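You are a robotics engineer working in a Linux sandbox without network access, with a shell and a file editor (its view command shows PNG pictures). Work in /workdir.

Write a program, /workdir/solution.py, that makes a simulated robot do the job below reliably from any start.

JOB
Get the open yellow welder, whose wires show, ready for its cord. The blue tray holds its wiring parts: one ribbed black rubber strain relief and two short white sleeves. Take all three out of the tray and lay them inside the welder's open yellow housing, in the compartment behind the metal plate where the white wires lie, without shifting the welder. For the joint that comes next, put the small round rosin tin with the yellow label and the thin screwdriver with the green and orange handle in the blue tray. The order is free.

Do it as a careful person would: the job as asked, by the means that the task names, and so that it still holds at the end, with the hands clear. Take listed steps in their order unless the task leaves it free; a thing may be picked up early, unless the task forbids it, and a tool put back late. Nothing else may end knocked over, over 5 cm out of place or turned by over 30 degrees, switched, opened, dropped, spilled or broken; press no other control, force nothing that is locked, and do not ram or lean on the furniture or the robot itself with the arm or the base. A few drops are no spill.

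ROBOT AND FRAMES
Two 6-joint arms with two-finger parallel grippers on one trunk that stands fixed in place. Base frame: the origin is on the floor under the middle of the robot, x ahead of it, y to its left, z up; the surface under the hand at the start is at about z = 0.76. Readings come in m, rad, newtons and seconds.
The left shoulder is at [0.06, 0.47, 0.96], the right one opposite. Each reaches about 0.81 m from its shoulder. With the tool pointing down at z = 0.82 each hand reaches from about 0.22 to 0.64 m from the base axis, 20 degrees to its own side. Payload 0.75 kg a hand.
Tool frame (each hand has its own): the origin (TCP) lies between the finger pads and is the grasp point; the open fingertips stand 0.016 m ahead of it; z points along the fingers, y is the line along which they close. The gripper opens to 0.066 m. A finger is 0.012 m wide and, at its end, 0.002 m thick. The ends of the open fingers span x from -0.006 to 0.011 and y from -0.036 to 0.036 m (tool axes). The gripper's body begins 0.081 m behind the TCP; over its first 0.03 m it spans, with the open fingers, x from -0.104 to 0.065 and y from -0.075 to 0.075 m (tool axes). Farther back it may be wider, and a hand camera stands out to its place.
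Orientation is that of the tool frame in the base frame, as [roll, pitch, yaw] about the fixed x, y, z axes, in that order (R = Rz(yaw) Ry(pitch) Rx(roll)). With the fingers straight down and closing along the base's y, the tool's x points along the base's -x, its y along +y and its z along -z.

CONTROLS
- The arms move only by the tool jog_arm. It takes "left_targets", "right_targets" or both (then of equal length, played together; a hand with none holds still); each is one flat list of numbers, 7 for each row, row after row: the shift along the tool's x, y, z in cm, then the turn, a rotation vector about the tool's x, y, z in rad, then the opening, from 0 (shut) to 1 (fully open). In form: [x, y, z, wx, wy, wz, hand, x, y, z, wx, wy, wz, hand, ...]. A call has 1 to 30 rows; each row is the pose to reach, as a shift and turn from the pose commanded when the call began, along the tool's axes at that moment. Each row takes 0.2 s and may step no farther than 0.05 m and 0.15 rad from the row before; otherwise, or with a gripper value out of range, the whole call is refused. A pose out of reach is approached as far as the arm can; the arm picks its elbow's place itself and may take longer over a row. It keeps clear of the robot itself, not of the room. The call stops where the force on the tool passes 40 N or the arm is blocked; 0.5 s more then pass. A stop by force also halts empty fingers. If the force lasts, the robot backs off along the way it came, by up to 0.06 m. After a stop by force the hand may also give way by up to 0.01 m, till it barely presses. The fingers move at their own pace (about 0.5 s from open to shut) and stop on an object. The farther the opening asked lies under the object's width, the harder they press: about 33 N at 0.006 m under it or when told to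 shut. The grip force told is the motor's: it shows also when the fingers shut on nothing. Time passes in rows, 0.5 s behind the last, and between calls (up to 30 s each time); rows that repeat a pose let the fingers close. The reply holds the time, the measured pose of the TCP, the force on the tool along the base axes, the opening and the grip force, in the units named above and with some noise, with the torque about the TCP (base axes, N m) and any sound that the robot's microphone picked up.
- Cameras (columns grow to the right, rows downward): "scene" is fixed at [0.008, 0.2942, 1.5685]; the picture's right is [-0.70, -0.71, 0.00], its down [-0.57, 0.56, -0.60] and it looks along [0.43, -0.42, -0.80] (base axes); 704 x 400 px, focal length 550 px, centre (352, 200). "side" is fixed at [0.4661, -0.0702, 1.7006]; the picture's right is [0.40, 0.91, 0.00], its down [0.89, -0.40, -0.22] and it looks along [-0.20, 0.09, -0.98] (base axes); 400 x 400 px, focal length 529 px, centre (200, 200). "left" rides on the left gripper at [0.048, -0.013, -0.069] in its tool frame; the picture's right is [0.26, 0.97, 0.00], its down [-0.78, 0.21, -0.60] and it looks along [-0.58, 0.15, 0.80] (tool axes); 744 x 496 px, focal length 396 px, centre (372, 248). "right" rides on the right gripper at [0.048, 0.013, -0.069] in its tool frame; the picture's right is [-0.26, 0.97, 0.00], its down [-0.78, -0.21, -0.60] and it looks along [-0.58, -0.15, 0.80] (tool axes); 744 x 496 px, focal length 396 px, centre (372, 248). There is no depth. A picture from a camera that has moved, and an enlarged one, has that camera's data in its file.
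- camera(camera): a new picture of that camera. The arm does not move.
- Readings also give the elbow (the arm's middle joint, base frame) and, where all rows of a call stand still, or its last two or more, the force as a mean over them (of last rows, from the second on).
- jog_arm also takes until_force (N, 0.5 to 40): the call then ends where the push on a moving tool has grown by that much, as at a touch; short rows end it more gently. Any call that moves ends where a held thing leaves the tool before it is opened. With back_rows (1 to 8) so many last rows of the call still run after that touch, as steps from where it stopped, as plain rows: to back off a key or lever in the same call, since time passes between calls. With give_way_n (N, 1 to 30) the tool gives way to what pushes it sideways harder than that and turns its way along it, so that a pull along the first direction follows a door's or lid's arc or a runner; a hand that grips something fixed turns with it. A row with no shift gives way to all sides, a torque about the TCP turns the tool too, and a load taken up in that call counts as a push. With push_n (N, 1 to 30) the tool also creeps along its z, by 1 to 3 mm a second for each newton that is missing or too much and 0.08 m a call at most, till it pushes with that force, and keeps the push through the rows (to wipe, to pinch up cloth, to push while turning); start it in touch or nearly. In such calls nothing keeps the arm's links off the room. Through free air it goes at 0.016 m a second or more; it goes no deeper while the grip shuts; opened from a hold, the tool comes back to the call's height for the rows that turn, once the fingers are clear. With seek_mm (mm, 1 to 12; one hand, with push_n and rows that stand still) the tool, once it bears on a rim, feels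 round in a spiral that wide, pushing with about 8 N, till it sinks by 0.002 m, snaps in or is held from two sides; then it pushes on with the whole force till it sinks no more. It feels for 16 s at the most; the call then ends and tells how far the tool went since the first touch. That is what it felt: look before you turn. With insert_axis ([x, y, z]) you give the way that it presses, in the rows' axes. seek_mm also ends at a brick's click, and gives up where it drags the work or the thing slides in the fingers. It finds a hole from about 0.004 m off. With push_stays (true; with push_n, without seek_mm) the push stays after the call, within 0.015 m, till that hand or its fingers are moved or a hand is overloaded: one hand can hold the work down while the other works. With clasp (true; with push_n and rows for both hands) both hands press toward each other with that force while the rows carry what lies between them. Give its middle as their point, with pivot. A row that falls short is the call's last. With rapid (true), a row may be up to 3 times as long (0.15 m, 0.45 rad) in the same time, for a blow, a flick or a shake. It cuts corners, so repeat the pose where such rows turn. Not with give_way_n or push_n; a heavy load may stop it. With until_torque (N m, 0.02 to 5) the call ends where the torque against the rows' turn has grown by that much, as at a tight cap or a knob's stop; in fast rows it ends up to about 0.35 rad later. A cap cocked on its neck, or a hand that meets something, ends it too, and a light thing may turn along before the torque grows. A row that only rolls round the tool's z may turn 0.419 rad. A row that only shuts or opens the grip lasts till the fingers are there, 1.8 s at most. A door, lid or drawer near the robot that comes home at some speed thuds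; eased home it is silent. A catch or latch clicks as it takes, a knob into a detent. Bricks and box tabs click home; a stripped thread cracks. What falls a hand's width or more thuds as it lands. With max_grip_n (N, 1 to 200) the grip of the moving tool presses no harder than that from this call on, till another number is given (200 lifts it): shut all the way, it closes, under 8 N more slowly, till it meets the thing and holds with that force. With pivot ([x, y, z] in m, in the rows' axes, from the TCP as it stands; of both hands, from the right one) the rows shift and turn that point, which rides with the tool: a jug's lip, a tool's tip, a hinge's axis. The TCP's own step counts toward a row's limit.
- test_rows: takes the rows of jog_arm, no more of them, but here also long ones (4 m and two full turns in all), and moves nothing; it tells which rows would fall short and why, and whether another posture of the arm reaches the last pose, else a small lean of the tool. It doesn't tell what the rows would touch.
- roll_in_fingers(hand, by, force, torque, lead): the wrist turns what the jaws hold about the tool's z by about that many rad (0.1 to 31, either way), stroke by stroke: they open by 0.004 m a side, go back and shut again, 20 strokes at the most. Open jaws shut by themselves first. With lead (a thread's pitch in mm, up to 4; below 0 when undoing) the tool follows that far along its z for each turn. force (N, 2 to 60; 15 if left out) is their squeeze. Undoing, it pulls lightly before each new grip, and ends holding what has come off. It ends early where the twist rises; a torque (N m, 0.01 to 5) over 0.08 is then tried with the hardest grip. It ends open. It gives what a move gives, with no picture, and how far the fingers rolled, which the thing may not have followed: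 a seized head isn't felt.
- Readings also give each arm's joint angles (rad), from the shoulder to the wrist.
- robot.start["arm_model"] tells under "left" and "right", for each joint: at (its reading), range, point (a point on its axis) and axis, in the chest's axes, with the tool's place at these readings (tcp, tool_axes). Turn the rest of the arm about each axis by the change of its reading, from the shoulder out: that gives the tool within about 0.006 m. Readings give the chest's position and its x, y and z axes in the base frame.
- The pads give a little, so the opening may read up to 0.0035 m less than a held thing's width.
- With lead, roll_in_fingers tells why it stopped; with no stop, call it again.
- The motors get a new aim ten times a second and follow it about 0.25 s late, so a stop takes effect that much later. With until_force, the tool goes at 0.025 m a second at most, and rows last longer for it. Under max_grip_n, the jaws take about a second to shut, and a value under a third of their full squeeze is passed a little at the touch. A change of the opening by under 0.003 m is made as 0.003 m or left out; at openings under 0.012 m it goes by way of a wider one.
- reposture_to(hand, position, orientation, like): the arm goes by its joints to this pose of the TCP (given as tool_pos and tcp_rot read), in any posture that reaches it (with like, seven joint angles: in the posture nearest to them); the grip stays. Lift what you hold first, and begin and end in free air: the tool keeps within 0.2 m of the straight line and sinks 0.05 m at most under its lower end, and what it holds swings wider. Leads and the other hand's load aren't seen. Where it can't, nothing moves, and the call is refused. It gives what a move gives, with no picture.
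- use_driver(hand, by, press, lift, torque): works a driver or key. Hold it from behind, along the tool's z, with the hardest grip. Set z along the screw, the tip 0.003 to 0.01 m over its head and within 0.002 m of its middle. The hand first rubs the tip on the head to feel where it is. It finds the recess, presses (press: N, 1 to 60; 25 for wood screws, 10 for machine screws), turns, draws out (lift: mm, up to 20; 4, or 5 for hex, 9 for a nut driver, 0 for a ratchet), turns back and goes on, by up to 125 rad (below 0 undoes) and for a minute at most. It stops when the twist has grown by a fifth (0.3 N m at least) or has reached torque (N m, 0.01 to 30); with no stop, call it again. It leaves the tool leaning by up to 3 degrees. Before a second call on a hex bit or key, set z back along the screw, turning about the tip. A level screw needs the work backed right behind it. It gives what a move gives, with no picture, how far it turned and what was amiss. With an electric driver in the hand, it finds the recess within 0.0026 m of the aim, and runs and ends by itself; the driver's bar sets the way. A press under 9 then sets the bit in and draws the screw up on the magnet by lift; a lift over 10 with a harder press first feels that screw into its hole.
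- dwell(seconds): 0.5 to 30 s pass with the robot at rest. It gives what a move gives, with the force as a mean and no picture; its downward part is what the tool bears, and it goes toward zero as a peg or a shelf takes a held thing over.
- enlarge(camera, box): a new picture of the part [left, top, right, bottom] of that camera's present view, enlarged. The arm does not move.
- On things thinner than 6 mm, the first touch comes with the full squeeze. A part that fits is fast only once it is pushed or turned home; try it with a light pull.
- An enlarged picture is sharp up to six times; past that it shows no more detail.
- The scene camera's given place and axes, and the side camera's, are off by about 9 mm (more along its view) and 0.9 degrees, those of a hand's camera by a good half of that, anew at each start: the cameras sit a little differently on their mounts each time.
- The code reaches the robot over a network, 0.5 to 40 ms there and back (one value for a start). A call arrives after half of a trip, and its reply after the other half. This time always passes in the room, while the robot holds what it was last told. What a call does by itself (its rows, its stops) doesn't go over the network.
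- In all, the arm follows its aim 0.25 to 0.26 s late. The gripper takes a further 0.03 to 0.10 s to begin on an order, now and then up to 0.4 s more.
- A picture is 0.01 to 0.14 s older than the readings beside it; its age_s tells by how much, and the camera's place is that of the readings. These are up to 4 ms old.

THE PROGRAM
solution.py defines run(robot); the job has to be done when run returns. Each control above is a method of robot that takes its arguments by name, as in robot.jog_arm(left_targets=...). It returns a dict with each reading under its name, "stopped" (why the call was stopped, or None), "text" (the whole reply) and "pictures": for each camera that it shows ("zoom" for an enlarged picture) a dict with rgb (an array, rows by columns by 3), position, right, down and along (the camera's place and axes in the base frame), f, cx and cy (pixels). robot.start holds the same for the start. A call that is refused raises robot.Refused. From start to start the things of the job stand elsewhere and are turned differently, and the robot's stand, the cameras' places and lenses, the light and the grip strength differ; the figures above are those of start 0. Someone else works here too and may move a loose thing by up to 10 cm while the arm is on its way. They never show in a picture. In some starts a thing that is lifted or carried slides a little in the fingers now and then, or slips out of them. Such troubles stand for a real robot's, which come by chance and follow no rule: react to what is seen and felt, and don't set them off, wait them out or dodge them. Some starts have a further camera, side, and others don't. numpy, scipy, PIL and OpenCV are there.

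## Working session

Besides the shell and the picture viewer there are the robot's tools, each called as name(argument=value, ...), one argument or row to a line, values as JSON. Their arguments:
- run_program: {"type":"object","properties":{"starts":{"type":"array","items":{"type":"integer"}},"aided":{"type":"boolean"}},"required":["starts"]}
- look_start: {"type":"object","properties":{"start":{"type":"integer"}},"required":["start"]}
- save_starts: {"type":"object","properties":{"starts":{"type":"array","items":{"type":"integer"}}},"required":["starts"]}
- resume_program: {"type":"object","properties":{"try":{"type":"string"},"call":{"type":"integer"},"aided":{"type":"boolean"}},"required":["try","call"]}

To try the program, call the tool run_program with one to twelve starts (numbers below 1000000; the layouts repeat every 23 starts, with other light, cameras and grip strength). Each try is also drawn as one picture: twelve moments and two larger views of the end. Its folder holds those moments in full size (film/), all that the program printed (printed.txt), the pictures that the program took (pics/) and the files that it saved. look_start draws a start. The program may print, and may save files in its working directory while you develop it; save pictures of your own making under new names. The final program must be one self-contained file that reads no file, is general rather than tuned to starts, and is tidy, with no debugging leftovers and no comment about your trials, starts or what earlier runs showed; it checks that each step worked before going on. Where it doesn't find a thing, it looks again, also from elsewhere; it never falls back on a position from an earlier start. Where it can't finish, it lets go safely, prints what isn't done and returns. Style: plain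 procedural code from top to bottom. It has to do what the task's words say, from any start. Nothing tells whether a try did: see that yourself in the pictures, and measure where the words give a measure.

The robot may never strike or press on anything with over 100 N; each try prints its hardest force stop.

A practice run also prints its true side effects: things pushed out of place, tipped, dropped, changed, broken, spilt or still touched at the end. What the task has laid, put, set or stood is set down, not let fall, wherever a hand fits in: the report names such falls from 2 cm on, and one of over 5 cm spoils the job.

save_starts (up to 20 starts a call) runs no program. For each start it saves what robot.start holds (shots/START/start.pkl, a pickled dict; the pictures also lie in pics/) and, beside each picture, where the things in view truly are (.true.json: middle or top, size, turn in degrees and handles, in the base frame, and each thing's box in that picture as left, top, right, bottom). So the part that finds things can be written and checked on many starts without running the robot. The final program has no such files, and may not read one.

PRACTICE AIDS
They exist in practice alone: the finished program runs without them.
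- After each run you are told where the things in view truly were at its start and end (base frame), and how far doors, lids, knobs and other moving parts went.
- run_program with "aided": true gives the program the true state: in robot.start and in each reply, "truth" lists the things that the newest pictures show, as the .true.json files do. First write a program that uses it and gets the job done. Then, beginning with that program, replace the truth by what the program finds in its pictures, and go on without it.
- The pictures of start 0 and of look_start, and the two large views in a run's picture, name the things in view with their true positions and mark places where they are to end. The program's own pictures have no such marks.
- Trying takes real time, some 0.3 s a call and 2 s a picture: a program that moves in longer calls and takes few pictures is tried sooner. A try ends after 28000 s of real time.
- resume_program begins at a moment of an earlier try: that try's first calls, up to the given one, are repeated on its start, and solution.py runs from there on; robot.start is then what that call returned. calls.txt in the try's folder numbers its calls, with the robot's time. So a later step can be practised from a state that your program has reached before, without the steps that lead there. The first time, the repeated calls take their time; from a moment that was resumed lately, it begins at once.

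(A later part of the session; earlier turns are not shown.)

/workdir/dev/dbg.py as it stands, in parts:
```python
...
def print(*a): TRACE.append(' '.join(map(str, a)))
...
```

run_program(
  starts=[138,130],
  aided=true,
)

```text
start 138: the program ran to its end; ended at 525 s after 264 calls; force stops 0; side effects: none; picture: runs/038_start138/film.png
truly, at the start (base frame, m): spare strain relief middle [0.37, -0.02, 0.772], turned -90.0 degrees; open welder middle [0.473, 0.063, 0.786], turned -90.0 degrees; insulating sleeve middle [0.37, 0.01, 0.766], turned 0.0 degrees; insulating sleeve middle [0.37, 0.035, 0.766], turned 0.0 degrees; rosin tin middle [0.39, 0.14, 0.77], turned -90.0 degrees; parts tray middle [0.365, 0.009, 0.772], turned -90.0 degrees; small screwdriver middle [0.437, -0.19, 0.766], turned -82.0 degrees; rosin tin lid middle [0.39, 0.14, 0.779], turned -90.0 degrees; short screw middle [0.635, 0.11, 0.762], turned 20.0 degrees; housing cover middle [0.698, 0.144, 0.808], turned -86.0 degrees; closed welder middle [0.694, 0.218, 0.786], turned -86.0 degrees; short screw middle [0.66, 0.39, 0.762], turned 160.0 degrees; heater plate middle [0.647, -0.209, 0.771], turned -92.0 degrees
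truly, at the end (base frame, m): spare strain relief middle [0.485, 0.046, 0.776], turned 6.0 degrees; open welder middle [0.473, 0.063, 0.786], turned -90.0 degrees; insulating sleeve middle [0.497, 0.054, 0.766], turned -180.0 degrees; insulating sleeve middle [0.493, 0.037, 0.771], turned 9.0 degrees; rosin tin middle [0.357, 0.039, 0.774], turned -113.0 degrees; parts tray middle [0.363, 0.019, 0.772], turned -90.0 degrees; small screwdriver middle [0.393, 0.034, 0.78], turned 77.0 degrees; rosin tin lid middle [0.357, 0.039, 0.783], turned -113.0 degrees; heater plate middle [0.647, -0.209, 0.771], turned -92.0 degrees; short screw middle [0.66, 0.39, 0.762], turned 160.0 degrees
truly, parts that move: pliers handle turns from 0 (shut) to 28 (open) degrees: 0 at the start, 0 to 0 on the way, 0 at the end
   ## call 61 parts tray moved [0.0, 4.0, 0.0]
   ## call 101 parts tray moved [-2.0, 6.0, 0.0]
Done.

start 130: the program ran to its end; ended at 694 s after 341 calls; force stops 0; side effects: none; picture: runs/038_start130/film.png
truly, at the start (base frame, m): spare strain relief middle [0.32, 0.03, 0.772], turned -90.0 degrees; open welder middle [0.422, 0.114, 0.786], turned -90.0 degrees; insulating sleeve middle [0.32, 0.06, 0.766], turned 0.0 degrees; insulating sleeve middle [0.32, 0.085, 0.766], turned 0.0 degrees; rosin tin middle [0.34, 0.19, 0.77], turned -90.0 degrees; parts tray middle [0.315, 0.059, 0.772], turned -90.0 degrees; small screwdriver middle [0.472, -0.284, 0.766], turned -91.0 degrees; rosin tin lid middle [0.34, 0.19, 0.779], turned -90.0 degrees; heater plate middle [0.597, -0.159, 0.771], turned -92.0 degrees; short screw middle [0.585, 0.16, 0.762], turned 20.0 degrees; heater plate middle [0.666, -0.176, 0.771],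 turned -90.0 degrees; housing cover middle [0.648, 0.194, 0.808], turned -86.0 degrees
truly, at the end (base frame, m): spare strain relief middle [0.44, 0.084, 0.777], turned 2.0 degrees; open welder middle [0.422, 0.114, 0.786], turned -90.0 degrees; insulating sleeve middle [0.442, 0.093, 0.77], turned -4.0 degrees; insulating sleeve middle [0.447, 0.099, 0.767], turned -22.0 degrees; rosin tin middle [0.31, 0.081, 0.774], turned -74.0 degrees; parts tray middle [0.315, 0.066, 0.772], turned -90.0 degrees; small screwdriver middle [0.347, 0.078, 0.78], turned 89.0 degrees; rosin tin lid middle [0.31, 0.081, 0.783], turned -74.0 degrees; short screw middle [0.61, 0.44, 0.762], turned 160.0 degrees; heater plate middle [0.597, -0.159, 0.771], turned -92.0 degrees; long-nose pliers middle [0.664, -0.366, 0.766], turned -35.0 degrees; housing cover middle [0.648, 0.194, 0.808], turned -86.0 degrees; closed welder middle [0.644, 0.268, 0.786], turned -86.0 degrees; pliers handle middle [0.66, -0.33, 0.766], turned to 0.0 degrees (shut 0.0, open 28.0)
truly, parts that move: pliers handle turns from 0 (shut) to 28 (open) degrees: 0 at the start, 0 to 0 on the way, 0 at the end
   ## call 60 parts tray moved [0.0, 4.0, 0.0]
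   ## call 94 parts tray moved [1.0, -2.0, 0.0]
   ## call 97 parts tray moved [-1.0, 5.0, 0.0]
!! call 134 ['stopped in row 6 (left hand): the held thing left the tool; the commanded pose is now the measured one']
[139] pick_up strain relief across 0 FAILED
!! call 163 ['stopped in row 4 (left hand): the held thing left the tool; the commanded pose is now the measured one']
[171] set_down LOST
!! call 283 ['stopped in row 7 (right hand): the held thing left the tool; the commanded pose is now the measured one']
[287] pick_up screwdriver across 16 FAILED
Done.
```

```bash
cd /workdir && cat > solution.py <<'EOF'
def run(robot):
    s = robot.start
    print([(t['name'], t['centre'], t['yaw']) for t in s.get('truth', []) if 'tray' in t['name']])
    print({k: s[k] for k in ('time', 'left_tool_pos', 'left_tcp_rot', 'left_finger_gap', 'left_wrist_force') if k in s})
EOF
sed -n '125,175p' runs/037_start138/calls.txt | awk '{printf "%s:%s%s ", $1,$2,($4=="camera"?"C":"")}'
```

```text
125:215.8 126:215.8C 127:217.5 128:217.5C 129:219.6 130:219.6C 131:225.8 132:225.8C 133:227.9 134:227.9C 135:230.2 136:231.5 137:238.1 138:239.6 139:239.6C 140:240.8 141:241.9 142:243.0 143:244.1 144:245.4 145:246.3 146:248.3 147:249.4 148:251.3 149:253.3 150:258.8 151:260.1 152:261.5 153:262.8 154:264.4 155:265.7 156:266.6 157:267.5 158:269.0 159:270.5 160:271.5 161:273.6 162:275.5 163:276.7 164:278.0 165:280.3 166:280.3C 167:282.4 168:282.4C 169:289.0 170:289.0C 171:291.1 172:291.1C 173:294.4 174:294.4C 175:300.9 
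```

resume_program(
  try="037_start138",
  call=51,
  aided=true,
)

```text
start 138: the program ran to its end; ended at 107 s after 0 calls; force stops 0; side effects: none; picture: runs/039_start138/film.png
truly, at the start (base frame, m): spare strain relief middle [0.37, -0.02, 0.772], turned -90.0 degrees; open welder middle [0.473, 0.063, 0.786], turned -90.0 degrees; insulating sleeve middle [0.37, 0.01, 0.766], turned 0.0 degrees; insulating sleeve middle [0.37, 0.035, 0.766], turned 0.0 degrees; rosin tin middle [0.39, 0.14, 0.77], turned -90.0 degrees; parts tray middle [0.365, 0.009, 0.772], turned -90.0 degrees; small screwdriver middle [0.437, -0.19, 0.766], turned -82.0 degrees; rosin tin lid middle [0.39, 0.14, 0.779], turned -90.0 degrees; short screw middle [0.635, 0.11, 0.762], turned 20.0 degrees; housing cover middle [0.698, 0.144, 0.808], turned -86.0 degrees; closed welder middle [0.694, 0.218, 0.786], turned -86.0 degrees; short screw middle [0.66, 0.39, 0.762], turned 160.0 degrees; heater plate middle [0.647, -0.209, 0.771], turned -92.0 degrees
truly, at the end (base frame, m): spare strain relief middle [0.37, -0.02, 0.772], turned -90.0 degrees; open welder middle [0.473, 0.063, 0.786], turned -90.0 degrees; insulating sleeve middle [0.37, 0.01, 0.766], turned 0.0 degrees; insulating sleeve middle [0.37, 0.035, 0.766], turned 0.0 degrees; rosin tin middle [0.39, 0.14, 0.77], turned -90.0 degrees; parts tray middle [0.365, 0.009, 0.772], turned -90.0 degrees; small screwdriver middle [0.437, -0.19, 0.766], turned -82.0 degrees; rosin tin lid middle [0.39, 0.14, 0.779], turned -90.0 degrees; housing cover middle [0.698, 0.144, 0.808], turned -86.0 degrees; heater plate middle [0.647, -0.209, 0.771], turned -92.0 degrees; housing cover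 middle [0.767, -0.022, 0.773], turned -82.0 degrees; closed welder middle [0.694, 0.218, 0.786], turned -86.0 degrees; heater plate middle [0.716, -0.227, 0.771], turned -91.0 degrees
truly, parts that move: pliers handle turns from 0 (shut) to 28 (open) degrees: 0 at the start, 0 to 0 on the way, 0 at the end
[('parts tray', [0.365, 0.009, 0.772], -90.0)]
{'time': 107.2, 'left_tool_pos': [0.3657, 0.0369, 0.8198], 'left_tcp_rot': [3.121, 0.506, -3.14], 'left_finger_gap': 0.0166, 'left_wrist_force': [-5.1, 10.2, 4.4]}
```

resume_program(
  try="037_start138",
  call=96,
  aided=true,
)

```text
start 138: the program ran to its end; ended at 173 s after 0 calls; force stops 0; side effects: none; picture: runs/040_start138/film.png
truly, at the start (base frame, m): spare strain relief middle [0.37, -0.02, 0.772], turned -90.0 degrees; open welder middle [0.473, 0.063, 0.786], turned -90.0 degrees; insulating sleeve middle [0.37, 0.01, 0.766], turned 0.0 degrees; insulating sleeve middle [0.37, 0.035, 0.766], turned 0.0 degrees; rosin tin middle [0.39, 0.14, 0.77], turned -90.0 degrees; parts tray middle [0.365, 0.009, 0.772], turned -90.0 degrees; small screwdriver middle [0.437, -0.19, 0.766], turned -82.0 degrees; rosin tin lid middle [0.39, 0.14, 0.779], turned -90.0 degrees; short screw middle [0.635, 0.11, 0.762], turned 20.0 degrees; housing cover middle [0.698, 0.144, 0.808], turned -86.0 degrees; closed welder middle [0.694, 0.218, 0.786], turned -86.0 degrees; short screw middle [0.66, 0.39, 0.762], turned 160.0 degrees; heater plate middle [0.647, -0.209, 0.771], turned -92.0 degrees
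truly, at the end (base frame, m): spare strain relief middle [0.376, -0.03, 0.771], turned -90.0 degrees; open welder middle [0.473, 0.063, 0.786], turned -90.0 degrees; insulating sleeve middle [0.371, 0.006, 0.766], turned -5.0 degrees; insulating sleeve middle [0.49, 0.042, 0.771], turned 8.0 degrees; rosin tin middle [0.39, 0.14, 0.77], turned -90.0 degrees; parts tray middle [0.367, -0.007, 0.772], turned -87.0 degrees; small screwdriver middle [0.437, -0.19, 0.766], turned -82.0 degrees; rosin tin lid middle [0.39, 0.14, 0.779], turned -90.0 degrees; heater plate middle [0.647, -0.209, 0.771], turned -92.0 degrees; housing cover middle [0.698, 0.144, 0.808], turned -86.0 degrees; housing cover middle [0.767, -0.022, 0.773], turned -82.0 degrees; heater plate middle [0.716, -0.227, 0.771], turned -91.0 degrees; closed welder middle [0.694, 0.218, 0.786], turned -86.0 degrees
[('parts tray', [0.367, -0.007, 0.772], -87.0)]
{'time': 172.6, 'left_tool_pos': [0.3661, 0.0079, 0.8118], 'left_tcp_rot': [3.109, 0.497, 3.073], 'left_finger_gap': 0.0166, 'left_wrist_force': [-7.9, 16.5, 4.3]}
```

resume_program(
  try="037_start138",
  call=56,
  aided=true,
)

```text
start 138: the program ran to its end; ended at 114 s after 0 calls; force stops 0; side effects: none; picture: runs/041_start138/film.png
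truly, at the start (base frame, m): spare strain relief middle [0.37, -0.02, 0.772], turned -90.0 degrees; open welder middle [0.473, 0.063, 0.786], turned -90.0 degrees; insulating sleeve middle [0.37, 0.01, 0.766], turned 0.0 degrees; insulating sleeve middle [0.37, 0.035, 0.766], turned 0.0 degrees; rosin tin middle [0.39, 0.14, 0.77], turned -90.0 degrees; parts tray middle [0.365, 0.009, 0.772], turned -90.0 degrees; small screwdriver middle [0.437, -0.19, 0.766], turned -82.0 degrees; rosin tin lid middle [0.39, 0.14, 0.779], turned -90.0 degrees; short screw middle [0.635, 0.11, 0.762], turned 20.0 degrees; housing cover middle [0.698, 0.144, 0.808], turned -86.0 degrees; closed welder middle [0.694, 0.218, 0.786], turned -86.0 degrees; short screw middle [0.66, 0.39, 0.762], turned 160.0 degrees; heater plate middle [0.647, -0.209, 0.771], turned -92.0 degrees
truly, at the end (base frame, m): spare strain relief middle [0.37, -0.02, 0.772], turned -90.0 degrees; open welder middle [0.473, 0.063, 0.786], turned -90.0 degrees; insulating sleeve middle [0.37, 0.01, 0.766], turned 0.0 degrees; insulating sleeve middle [0.37, 0.035, 0.766], turned 0.0 degrees; rosin tin middle [0.39, 0.14, 0.77], turned -90.0 degrees; parts tray middle [0.365, 0.009, 0.772], turned -90.0 degrees; small screwdriver middle [0.437, -0.19, 0.766], turned -82.0 degrees; rosin tin lid middle [0.39, 0.14, 0.779], turned -90.0 degrees; housing cover middle [0.698, 0.144, 0.808], turned -86.0 degrees; heater plate middle [0.647, -0.209, 0.771], turned -92.0 degrees; housing cover middle [0.767, -0.022, 0.773], turned -82.0 degrees; closed welder middle [0.694, 0.218, 0.786], turned -86.0 degrees; heater plate middle [0.716, -0.227, 0.771], turned -91.0 degrees
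[('parts tray', [0.365, 0.009, 0.772], -90.0)]
{'time': 113.6, 'left_tool_pos': [0.3647, 0.0363, 0.785], 'left_tcp_rot': [3.08, 0.469, 3.138], 'left_finger_gap': 0.0166, 'left_wrist_force': [-8.1, 16.3, 4.1]}
```

resume_program(
  try="037_start138",
  call=62,
  aided=true,
)

```text
start 138: the program ran to its end; ended at 121 s after 0 calls; force stops 0; side effects: sleeve is still touched; picture: runs/042_start138/film.png
truly, at the start (base frame, m): spare strain relief middle [0.37, -0.02, 0.772], turned -90.0 degrees; open welder middle [0.473, 0.063, 0.786], turned -90.0 degrees; insulating sleeve middle [0.37, 0.01, 0.766], turned 0.0 degrees; insulating sleeve middle [0.37, 0.035, 0.766], turned 0.0 degrees; rosin tin middle [0.39, 0.14, 0.77], turned -90.0 degrees; parts tray middle [0.365, 0.009, 0.772], turned -90.0 degrees; small screwdriver middle [0.437, -0.19, 0.766], turned -82.0 degrees; rosin tin lid middle [0.39, 0.14, 0.779], turned -90.0 degrees; short screw middle [0.635, 0.11, 0.762], turned 20.0 degrees; housing cover middle [0.698, 0.144, 0.808], turned -86.0 degrees; closed welder middle [0.694, 0.218, 0.786], turned -86.0 degrees; short screw middle [0.66, 0.39, 0.762], turned 160.0 degrees; heater plate middle [0.647, -0.209, 0.771], turned -92.0 degrees
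truly, at the end (base frame, m): spare strain relief middle [0.377, -0.032, 0.771], turned -90.0 degrees; open welder middle [0.473, 0.063, 0.786], turned -90.0 degrees; insulating sleeve middle [0.372, 0.004, 0.766], turned -5.0 degrees; insulating sleeve middle [0.371, 0.035, 0.766], turned 1.0 degrees; rosin tin middle [0.39, 0.14, 0.77], turned -90.0 degrees; parts tray middle [0.368, -0.009, 0.772], turned -87.0 degrees; small screwdriver middle [0.437, -0.19, 0.766], turned -82.0 degrees; rosin tin lid middle [0.39, 0.14, 0.779], turned -90.0 degrees; housing cover middle [0.698, 0.144, 0.808], turned -86.0 degrees; heater plate middle [0.647, -0.209, 0.771], turned -92.0 degrees; housing cover middle [0.767, -0.022, 0.773], turned -82.0 degrees; closed welder middle [0.694, 0.218, 0.786], turned -86.0 degrees; heater plate middle [0.716, -0.227, 0.771], turned -91.0 degrees
[('parts tray', [0.368, -0.009, 0.772], -87.0)]
{'time': 120.6, 'left_tool_pos': [0.3642, 0.0367, 0.783], 'left_tcp_rot': [3.084, 0.469, -3.14], 'left_finger_gap': 0.0031, 'left_wrist_force': [5.5, -9.9, -0.3]}
```

```bash
cd /workdir && cat > dev/r0.py <<'EOF'
def show(tag, s):
    t = [t for t in s.get('truth', []) if 'tray' in t['name']][0]
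    print(tag, s['time'], t['centre'], t['yaw'], s['left_tool_pos'], s['left_tcp_rot'], s['left_finger_gap'], s['left_wrist_force'])
G = 0.017 / 0.066
def rows(n, g, d=(0, 0, 0)): return [*d, 0, 0, 0, g] * n
EOF
cat dev/r0.py > solution.py; cat >> solution.py <<'EOF'
def run(robot):
    show('start', robot.start)
    show('shut6', robot.jog_arm(left_targets=rows(3, 0), max_grip_n=6))
    show('shut25', robot.jog_arm(left_targets=rows(3, 0), max_grip_n=25))
    for _ in range(2): show('wait', robot.jog_arm(left_targets=rows(3, 0)))
EOF
```

```text
(no output)
```

resume_program(
  try="037_start138",
  call=101,
  aided=true,
)

```text
start 138: the program ran to its end; ended at 184 s after 4 calls; force stops 0; side effects: sleeve is still touched; picture: runs/043_start138/film.png
truly, at the start (base frame, m): spare strain relief middle [0.37, -0.02, 0.772], turned -90.0 degrees; open welder middle [0.473, 0.063, 0.786], turned -90.0 degrees; insulating sleeve middle [0.37, 0.01, 0.766], turned 0.0 degrees; insulating sleeve middle [0.37, 0.035, 0.766], turned 0.0 degrees; rosin tin middle [0.39, 0.14, 0.77], turned -90.0 degrees; parts tray middle [0.365, 0.009, 0.772], turned -90.0 degrees; small screwdriver middle [0.437, -0.19, 0.766], turned -82.0 degrees; rosin tin lid middle [0.39, 0.14, 0.779], turned -90.0 degrees; short screw middle [0.635, 0.11, 0.762], turned 20.0 degrees; housing cover middle [0.698, 0.144, 0.808], turned -86.0 degrees; closed welder middle [0.694, 0.218, 0.786], turned -86.0 degrees; short screw middle [0.66, 0.39, 0.762], turned 160.0 degrees; heater plate middle [0.647, -0.209, 0.771], turned -92.0 degrees
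truly, at the end (base frame, m): spare strain relief middle [0.375, -0.05, 0.771], turned -85.0 degrees; open welder middle [0.473, 0.063, 0.786], turned -90.0 degrees; insulating sleeve middle [0.371, 0.006, 0.766], turned -3.0 degrees; insulating sleeve middle [0.49, 0.042, 0.771], turned 8.0 degrees; rosin tin middle [0.39, 0.14, 0.77], turned -90.0 degrees; parts tray middle [0.365, -0.04, 0.772], turned -82.0 degrees; small screwdriver middle [0.437, -0.19, 0.766], turned -82.0 degrees; rosin tin lid middle [0.39, 0.14, 0.779], turned -90.0 degrees; heater plate middle [0.647, -0.209, 0.771], turned -92.0 degrees; housing cover middle [0.698, 0.144, 0.808], turned -86.0 degrees; housing cover middle [0.767, -0.022, 0.773], turned -82.0 degrees; heater plate middle [0.716, -0.227, 0.771], turned -91.0 degrees; closed welder middle [0.694, 0.218, 0.786], turned -86.0 degrees
start 178.5 [0.367, -0.006, 0.772] -87.0 [0.3665, 0.0079, 0.783] [3.067, 0.478, 3.06] 0.0169 [1.3, -3.0, -5.8]
shut6 180.7 [0.365, -0.04, 0.772] -82.0 [0.3666, 0.008, 0.7832] [3.068, 0.48, 3.06] 0.0036 [10.0, -20.4, 0.0]
shut25 181.8 [0.365, -0.04, 0.772] -82.0 [0.3666, 0.008, 0.7832] [3.072, 0.48, 3.065] 0.0031 [3.7, -8.5, 0.1]
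wait 182.9 [0.365, -0.04, 0.772] -82.0 [0.3666, 0.008, 0.7832] [3.072, 0.48, 3.065] 0.0031 [4.3, -8.7, 0.7]
wait 184.0 [0.365, -0.04, 0.772] -82.0 [0.3666, 0.008, 0.7832] [3.072, 0.48, 3.065] 0.0031 [3.2, -9.1, -0.2]
```

```bash
cd /workdir && cat dev/r0.py > solution.py; cat >> solution.py <<'EOF'
import numpy as np
from scipy.spatial.transform import Rotation
def run(robot):
    s = robot.start
    up = Rotation.from_euler('xyz', s['left_tcp_rot']).as_matrix()[2]
    out = [s['left_tool_pos'][2]]
    for _ in range(12):
        s = robot.jog_arm(left_targets=rows(2, G, (0.08 * up).tolist()))
        out.append(s['left_tool_pos'][2])
        if out[-1] - out[-2] > 0.00035: break
    print(out); show('eased', s)
    show('shut6', robot.jog_arm(left_targets=rows(3, 0), max_grip_n=6))
    show('shut25', robot.jog_arm(left_targets=rows(3, 0), max_grip_n=25))
EOF
```

```text
(no output)
```

resume_program(
  try="037_start138",
  call=101,
  aided=true,
)

```text
start 138: the program ran to its end; ended at 188 s after 9 calls; force stops 0; side effects: sleeve is still touched; picture: runs/044_start138/film.png
truly, at the start (base frame, m): spare strain relief middle [0.37, -0.02, 0.772], turned -90.0 degrees; open welder middle [0.473, 0.063, 0.786], turned -90.0 degrees; insulating sleeve middle [0.37, 0.01, 0.766], turned 0.0 degrees; insulating sleeve middle [0.37, 0.035, 0.766], turned 0.0 degrees; rosin tin middle [0.39, 0.14, 0.77], turned -90.0 degrees; parts tray middle [0.365, 0.009, 0.772], turned -90.0 degrees; small screwdriver middle [0.437, -0.19, 0.766], turned -82.0 degrees; rosin tin lid middle [0.39, 0.14, 0.779], turned -90.0 degrees; short screw middle [0.635, 0.11, 0.762], turned 20.0 degrees; housing cover middle [0.698, 0.144, 0.808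], turned -86.0 degrees; closed welder middle [0.694, 0.218, 0.786], turned -86.0 degrees; short screw middle [0.66, 0.39, 0.762], turned 160.0 degrees; heater plate middle [0.647, -0.209, 0.771], turned -92.0 degrees
truly, at the end (base frame, m): spare strain relief middle [0.375, -0.028, 0.771], turned -90.0 degrees; open welder middle [0.473, 0.063, 0.786], turned -90.0 degrees; insulating sleeve middle [0.37, 0.009, 0.766], turned -5.0 degrees; insulating sleeve middle [0.49, 0.042, 0.771], turned 8.0 degrees; rosin tin middle [0.39, 0.14, 0.77], turned -90.0 degrees; parts tray middle [0.366, -0.005, 0.772], turned -87.0 degrees; small screwdriver middle [0.437, -0.19, 0.766], turned -82.0 degrees; rosin tin lid middle [0.39, 0.14, 0.779], turned -90.0 degrees; heater plate middle [0.647, -0.209, 0.771], turned -92.0 degrees; housing cover middle [0.698, 0.144, 0.808], turned -86.0 degrees; housing cover middle [0.767, -0.022, 0.773], turned -82.0 degrees; heater plate middle [0.716, -0.227, 0.771], turned -91.0 degrees; closed welder middle [0.694, 0.218, 0.786], turned -86.0 degrees
[0.783, 0.783, 0.7831, 0.7831, 0.7832, 0.7833, 0.7833, 0.7837]
eased 184.8 [0.366, -0.005, 0.772] -87.0 [0.3656, 0.0094, 0.7837] [3.058, 0.473, 3.056] 0.0166 [7.5, -17.2, -8.5]
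shut6 187.1 [0.366, -0.005, 0.772] -87.0 [0.3658, 0.0101, 0.7842] [3.06, 0.476, 3.059] 0.0036 [1.9, -1.9, -1.8]
shut25 188.2 [0.366, -0.005, 0.772] -87.0 [0.3655, 0.0106, 0.7842] [3.054, 0.475, 3.056] 0.0031 [-2.4, 4.3, -0.7]
```

```bash
cd /workdir && cp solution_v8_final.py solution.py && ls && cat build.sh && wc -l src/* && cat src/p1_arm.py
```

```text
build.sh
dev
pics
runs
shots
solution.py
solution_v6_final.py
solution_v7_final.py
solution_v8_final.py
src
src_v4
src_v5
src_v6
src_v7
src_v8
start0
view
#!/bin/bash
cd /workdir
if [ "$1" = final ]; then cat src/p1_arm.py src/p2_calib.py src/p3_vision.py src/p4_plan.py src/p5_job.py | grep -v 'DEBUG.update' > solution.py
else cat src/p1_arm.py src/p2_calib.py src/p3_vision.py src/p4_plan.py src/p5_job.py dev/dbg.py dev/trace.py $1 > solution.py; fi
python -c "import ast;ast.parse(open('/workdir/solution.py').read())"
  308 src/p1_arm.py
  212 src/p2_calib.py
  346 src/p3_vision.py
  328 src/p4_plan.py
  352 src/p5_job.py
 1546 total
"""Lays the wiring parts in the open welder, then the rosin tin and the screwdriver in the tray.

Lengths are in metres. Both arms first calibrate themselves with their own cameras; after that all
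poses are in one frame, in which the table top lies at z = TABLE. A tool pose (p, R) is the point
between the fingertips and the tool's axes.
"""
from functools import partial

import cv2
import numpy as np
from scipy.spatial import cKDTree
from scipy.spatial.transform import Rotation

TABLE = 0.76
JOINTS = [0, 1, 3, 4, 5, 6]             # the readings hold a seventh, unused entry
FULL_GAP = 0.066
PAD_GIVE = 0.002                        # the gap reads this much less than a held thing's width
OVERSHOOT = 0.004                       # opening fingers swing this far past their aim
TIP = np.array([0.003, 0.0, 0.016])     # between the fingertips, from the TCP
UP = np.array([0.0, 0.0, 1.0])
MAX_STRETCH = 0.95                      # in a straighter arm the joints' friction reads as an overload


# ---------------------------------------------------------------- geometry

def rot(vector):
    return cv2.Rodrigues(np.asarray(vector, float))[0]


def rotvec(matrix):
    return Rotation.from_matrix(matrix).as_rotvec()


def unit(vector):
    return np.asarray(vector, float) / np.linalg.norm(vector)


def heading(yaw):
    return np.array([np.cos(yaw), np.sin(yaw), 0.0])


def wrap(angle, period=2 * np.pi):
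    return (angle + period / 2) % period - period / 2


def pointing_down(yaw=0.0, lean=0.0, roll=0.0):
    """Tool axes with the fingers down. The camera looks toward yaw, and lean swings the tips that way."""
    return Rotation.from_euler('xyz', np.stack(np.broadcast_arrays(roll, np.pi - lean, yaw), -1)).as_matrix()


# ---------------------------------------------------------------- kinematics

def forward(arm, q):
    """Position, axes and Jacobian of the tool at the joint angles q."""
    turn, shift, points, axes = np.eye(3), np.zeros(3), [], []
    for point, axis, angle in zip(arm['points'], arm['axes'], q - arm['at']):
        points.append(turn @ point + shift)
        axes.append(turn @ axis)
        step = rot(axis * angle)
        shift = shift + turn @ (point - step @ point)
        turn = turn @ step
    p, axes = turn @ arm['tip'] + shift, np.array(axes)
    return p, turn @ arm['tool'], np.vstack([np.cross(axes, p - np.array(points)).T, axes.T])


def inverse(arm, p, R, seed):
    """Joint angles near seed that put the tool at p, R; None if there are none."""
    q = np.array(seed, float)
    for _ in range(30):
        p_now, R_now, J = forward(arm, q)
        error = np.r_[p - p_now, rotvec(R @ R_now.T)]
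        if np.abs(error).max() < 2e-6:
            return q
        step = np.linalg.solve(J.T @ J + 1e-6 * np.eye(6), J.T @ error)
        q = np.clip(q + step * min(1.0, 0.4 / np.abs(step).max()), *arm['range'].T)
    return None


def stretch(arm, p, R):
    """How far the wrist is from the shoulder, as a share of the straight arm's length."""
    return np.linalg.norm(p + R @ arm['wrist'] - arm['points'][1], axis=-1) / arm['length']


def posture(arm, p, R):
    """Joint angles for a pose with the elbow up and every joint clear of its limits, or None."""
    shoulder, wrist = arm['points'][1], p + R @ arm['wrist']
    if not 0.4 < stretch(arm, p, R) < MAX_STRETCH:
        return None
    seed = np.array([0.0, 0.6, 1.2, 0.0, 1.3, 0.0])
    bearing = np.arctan2(*(wrist - shoulder)[1::-1])
    seed[0] = bearing * arm['axes'][0, 2]
    _, R_seed, J = forward(arm, seed)
    twist = (R_seed.T @ R)[:2, :2]
    seed[5] = np.arctan2(twist[1, 0] - twist[0, 1], np.trace(twist)) * (J[3:, 5] @ R_seed[:, 2])
    q = inverse(arm, p, R, seed)
    if q is None or abs(q[3]) > 1.4 or not 0.3 < q[4] < 1.9 or abs(q[5]) > 2.85:
        return None
    return q


def make_arm(start, hand):
    model, picture = start['arm_model'][hand], start['pictures'][hand]
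    chest = np.array([0.0, 0.0, start['chest position'][2]])
    points = np.array(model['point'])[JOINTS] + chest
    tool = Rotation.from_matrix(np.array(model['tool_axes']).T).as_matrix()
    tip = np.array(model['tcp']) + chest + tool @ TIP
    p, R = read_pose(start, hand)
    arm = {
        'hand': hand, 'side': 1 if hand == 'left' else -1, 'points': points, 'tip': tip, 'tool': tool,
        'axes': np.array([unit(axis) for axis in np.array(model['axis'])[JOINTS]]),
        'at': np.array(model['at'])[JOINTS], 'range': np.array(model['range'])[JOINTS],
        'wrist': tool.T @ (points[4] - tip),
        'length': np.linalg.norm(points[2] - points[1]) + np.linalg.norm(points[4] - points[2]),
        'eye': R.T @ (picture['position'] - p), 'eye_axes': R.T @ picture_axes(picture),
        'offsets': np.zeros(6), 'mount': np.zeros(6), 'lift': 0.0, 'gap_asked': FULL_GAP, 'deeper': 0.0005,
        # Friction holds a moving joint behind its command by sag + or - slack. Both are tracked.
        'band': np.array([[0, 2.5], [-13, 19], [2, 8], [0, 3], [-3, 3], [0, 3]]) * 1e-3,
        'band_cov': np.array([np.diag(np.square(s)) for s in
                              [[1.5, 1], [8, 5], [6, 2], [2, 1], [3, 1], [2, 1]]]) * 1e-6,
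    }
    take_readings(arm, start)
    arm['command'], arm['in_step'] = arm['motors'].copy(), False
    return arm


def read_pose(reply, hand):
    R = Rotation.from_euler('xyz', reply[hand + '_tcp_rot']).as_matrix()
    return reply[hand + '_tool_pos'] + R @ TIP, R


def picture_axes(picture):
    return Rotation.from_matrix(np.c_[picture['right'], picture['down'], picture['along']]).as_matrix()


def take_readings(arm, reply):
    hand = arm['hand']
    coarse = np.array(reply[hand + '_joint angles'])[JOINTS]
    p, R = read_pose(reply, hand)
    fine = inverse(arm, p + arm['lift'] * UP, R, coarse)
    arm['motors'] = coarse if fine is None else fine
    arm['p'], arm['R'], _ = forward(arm, arm['motors'] + arm['offsets'])
    arm['gap'], arm['grip'] = reply[hand + '_finger_gap'], reply[hand + '_grasp_force']


# ---------------------------------------------------------------- motion

def play(robot, arm, commands, **options):
    """Sends joint commands as rows of jog_arm. False if the arm was stopped on the way."""
    commands = list(commands)
    while commands:
        p0, R0, _ = forward(arm, arm['command'])
        rows, last, p_last, R_last = [], arm['command'], p0, R0
        while commands and len(rows) < 30 * 7:
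            for parts in range(1, 50):
                q = last + (commands[0] - last) / parts
                p, R, _ = forward(arm, q)
                if np.linalg.norm(p - p_last) < 0.045 and np.linalg.norm(rotvec(R_last.T @ R)) < 0.14:
                    break
            if parts == 1:
                commands.pop(0)
            shift = R0.T @ (p - R @ TIP - p0) + TIP
            rows += [*(100 * shift), *rotvec(R0.T @ R), np.clip(arm['gap_asked'] / FULL_GAP, 0, 1)]
            last, p_last, R_last = q, p, R
        reply = robot.jog_arm(**{arm['hand'] + '_targets': [float(x) for x in rows]}, **options)
        take_readings(arm, reply)
        if reply['stopped'] or 'out of reach' in reply['text']:
            arm['command'], arm['in_step'] = arm['motors'].copy(), False
            return False
        arm['command'] = last
    return True


def get_in_step(robot, arm):
    """Commands the present posture by its absolute value, as rows are relative and a stop resets their origin."""
    if not arm['in_step']:
        q = arm['motors'] + arm['band'][:, 0]
        p, R, _ = forward(arm, q)
        try:
            take_readings(arm, robot.reposture_to(
                hand=arm['hand'], position=(p - R @ TIP - arm['lift'] * UP).tolist(),
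                orientation=Rotation.from_matrix(R).as_euler('xyz').tolist(), like=np.insert(q, 2, 0.0).tolist()))
            arm['command'], arm['in_step'] = q, True
        except robot.Refused:
            pass


def learn_friction(arm, directions, travel):
    """Kalman update of each joint's sag and slack from where it came to rest."""
    drifts, noises = [0.002, 0.015, 0.015, 0.004, 0.004, 0.004], [0.0012, 0.002, 0.003, 0.004, 0.004, 0.004]
    lags = arm['command'] - arm['motors']
    for band, cov, way, lag, drift, noise in zip(arm['band'], arm['band_cov'], directions, lags, drifts, noises):
        cov[0, 0] += drift ** 2 * (0.005 + min(travel, 0.4) ** 2)
        if way:
            h = np.array([1.0, way])
            gain = cov @ h / (h @ cov @ h + noise ** 2)
            band += gain * np.clip(lag - h @ band, -0.012, 0.012)
            band[1] = max(band[1], 0.001)
            cov -= np.outer(gain, h @ cov)


def follow(robot, arm, path, free):
    """Follows true joint angles, leading each joint by its friction. Only free moves teach the friction."""
    get_in_step(robot, arm)
    lead, commands, directions = arm['command'] - arm['motors'], [], np.zeros(6)
    for before, after in zip(path, path[1:]):
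        turning = np.abs(after - before) > 0.0007
        directions = np.where(turning, np.sign(after - before), directions)
        idle = np.where([0, 1, 1, 0, 0, 0], lead, arm['band'][:, 0])
        needed = np.where(turning, arm['band'][:, 0] + directions * arm['band'][:, 1], idle)
        if np.abs(needed - lead).max() > 0.012 and (not commands or np.abs(after - before).max() < 0.04):
            commands += [before - arm['offsets'] + lead + share * (needed - lead) for share in (0.5, 0.8)]
        lead = needed
        commands.append(after - arm['offsets'] + lead)
    arrived = play(robot, arm, commands + commands[-1:])
    if arrived and free and arm['in_step']:
        learn_friction(arm, directions * turning, np.abs(path[-1] - path[0]).max())
    return arrived


def joint_path(arm, waypoints, step):
    """True joint angles along straight lines through the waypoints, or None if one is out of reach."""
    path, p0 = [arm['motors'] + arm['offsets']], arm['p']
    for p, R in waypoints:
        q0, q1 = path[-1], posture(arm, p, R)
        if q1 is None:
            q1 = inverse(arm, p, R, q0)
            if q1 is None or q1[2] < 0.45:
                return None
        count = int(max(1, np.ceil(np.linalg.norm(p - p0) / step), np.ceil(np.abs(q1 - q0).max() / 0.11)))
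        for share in np.arange(1, count + 1) / count:
            blend = q0 + (q1 - q0) * share
            q = inverse(arm, p0 + (p - p0) * share, forward(arm, blend)[1], blend)
            path.append(blend if q is None or q[2] < 0.45 else q)
        p0 = p
    return path


def move(robot, arm, waypoints, step=0.03, free=True):
    """Moves the tool along straight lines through (p, R) waypoints, going on once after a stop."""
    path = joint_path(arm, waypoints, step)
    if path is None:
        return False
    if follow(robot, arm, path, free):
        return True
    here = arm['motors'] + arm['offsets']
    nearest = np.argmin(np.linalg.norm(np.array(path) - here, axis=1))
    return follow(robot, arm, [here] + path[min(nearest + 1, len(path) - 1):], free)


def shift(robot, arm, p, step=0.006, free=True):
    """Brings the fingertips to a near point with the three large joints, as the wrist's joints stick and slip."""
    for _ in range(2):
        path, p0 = [arm['motors'] + arm['offsets']], arm['p']
        count = int(np.linalg.norm(p - p0) / step) + 1
        for share in np.arange(1, count + 1) / count:
            q = path[-1].copy()
            for _ in range(3):
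                p_now, _, J = forward(arm, q)
                q[:3] += np.linalg.solve(J[:3, :3], p0 + (p - p0) * share - p_now)
            path.append(q)
        if follow(robot, arm, path, free):
            return True
    return False


def home_in(robot, arm, p, drop=0.003, tries=3):
    """Corrects the fingertips' place over p in free air, sinking a little each time so the shoulder keeps its way."""
    for _ in range(tries):
        if np.linalg.norm((arm['p'] - p)[:2]) < 0.0012:
            break
        shift(robot, arm, np.r_[p[:2], max(p[2], arm['p'][2] - drop)])


def set_gap(robot, arm, gap):
    """Moves the fingers, with the shoulder eased off so that they do not drag. They shut softly, then firmly."""
    eased = arm['motors'] + arm['band'][:, 0] - [0, 0.6 * arm['band'][1, 1], 0, 0, 0, 0]
    if abs(eased - arm['command'])[1] > 0.01:
        play(robot, arm, [(arm['command'] + eased) / 2, eased])
    arm['gap_asked'] = gap
    for force in (6, 25) if gap == 0 else (200,):
        play(robot, arm, [arm['command']] * 3, max_grip_n=force)
    if gap == 0 and arm['grip'] < 15:
        play(robot, arm, [arm['command']] * 3, max_grip_n=18)
    elif gap > 0 and abs(arm['gap'] - gap) > 0.0015:
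        play(robot, arm, [arm['command']])


def rise(robot, arm, height):
    """Lifts the tool to at least this height, drawing it toward the shoulder where the reach needs that."""
    if arm['p'][2] < height - 0.002:
        inward = unit((arm['points'][1] - arm['p']) * [1, 1, 0])
        for back in np.arange(0, 0.08, 0.01):
            p = np.r_[arm['p'][:2], height] + back * inward
            if stretch(arm, p, arm['R']) < MAX_STRETCH + 0.005:
                break
        move(robot, arm, [(p, arm['R'])])


def travel(robot, arm, p, R, height=TABLE + 0.085):
    """Goes to a pose by rising to at least this height, crossing over and coming down."""
    rise(robot, arm, height)
    return move(robot, arm, [(np.r_[p[:2], height], R)] * int(p[2] < height) + [(p, R)])


def park(robot, arm):
    p = np.array([0.32, 0.33 * arm['side'], 1.0])
    if np.linalg.norm(arm['p'] - p) > 0.03:
        travel(robot, arm, p, pointing_down(-0.4 * arm['side']), TABLE + 0.12)
```

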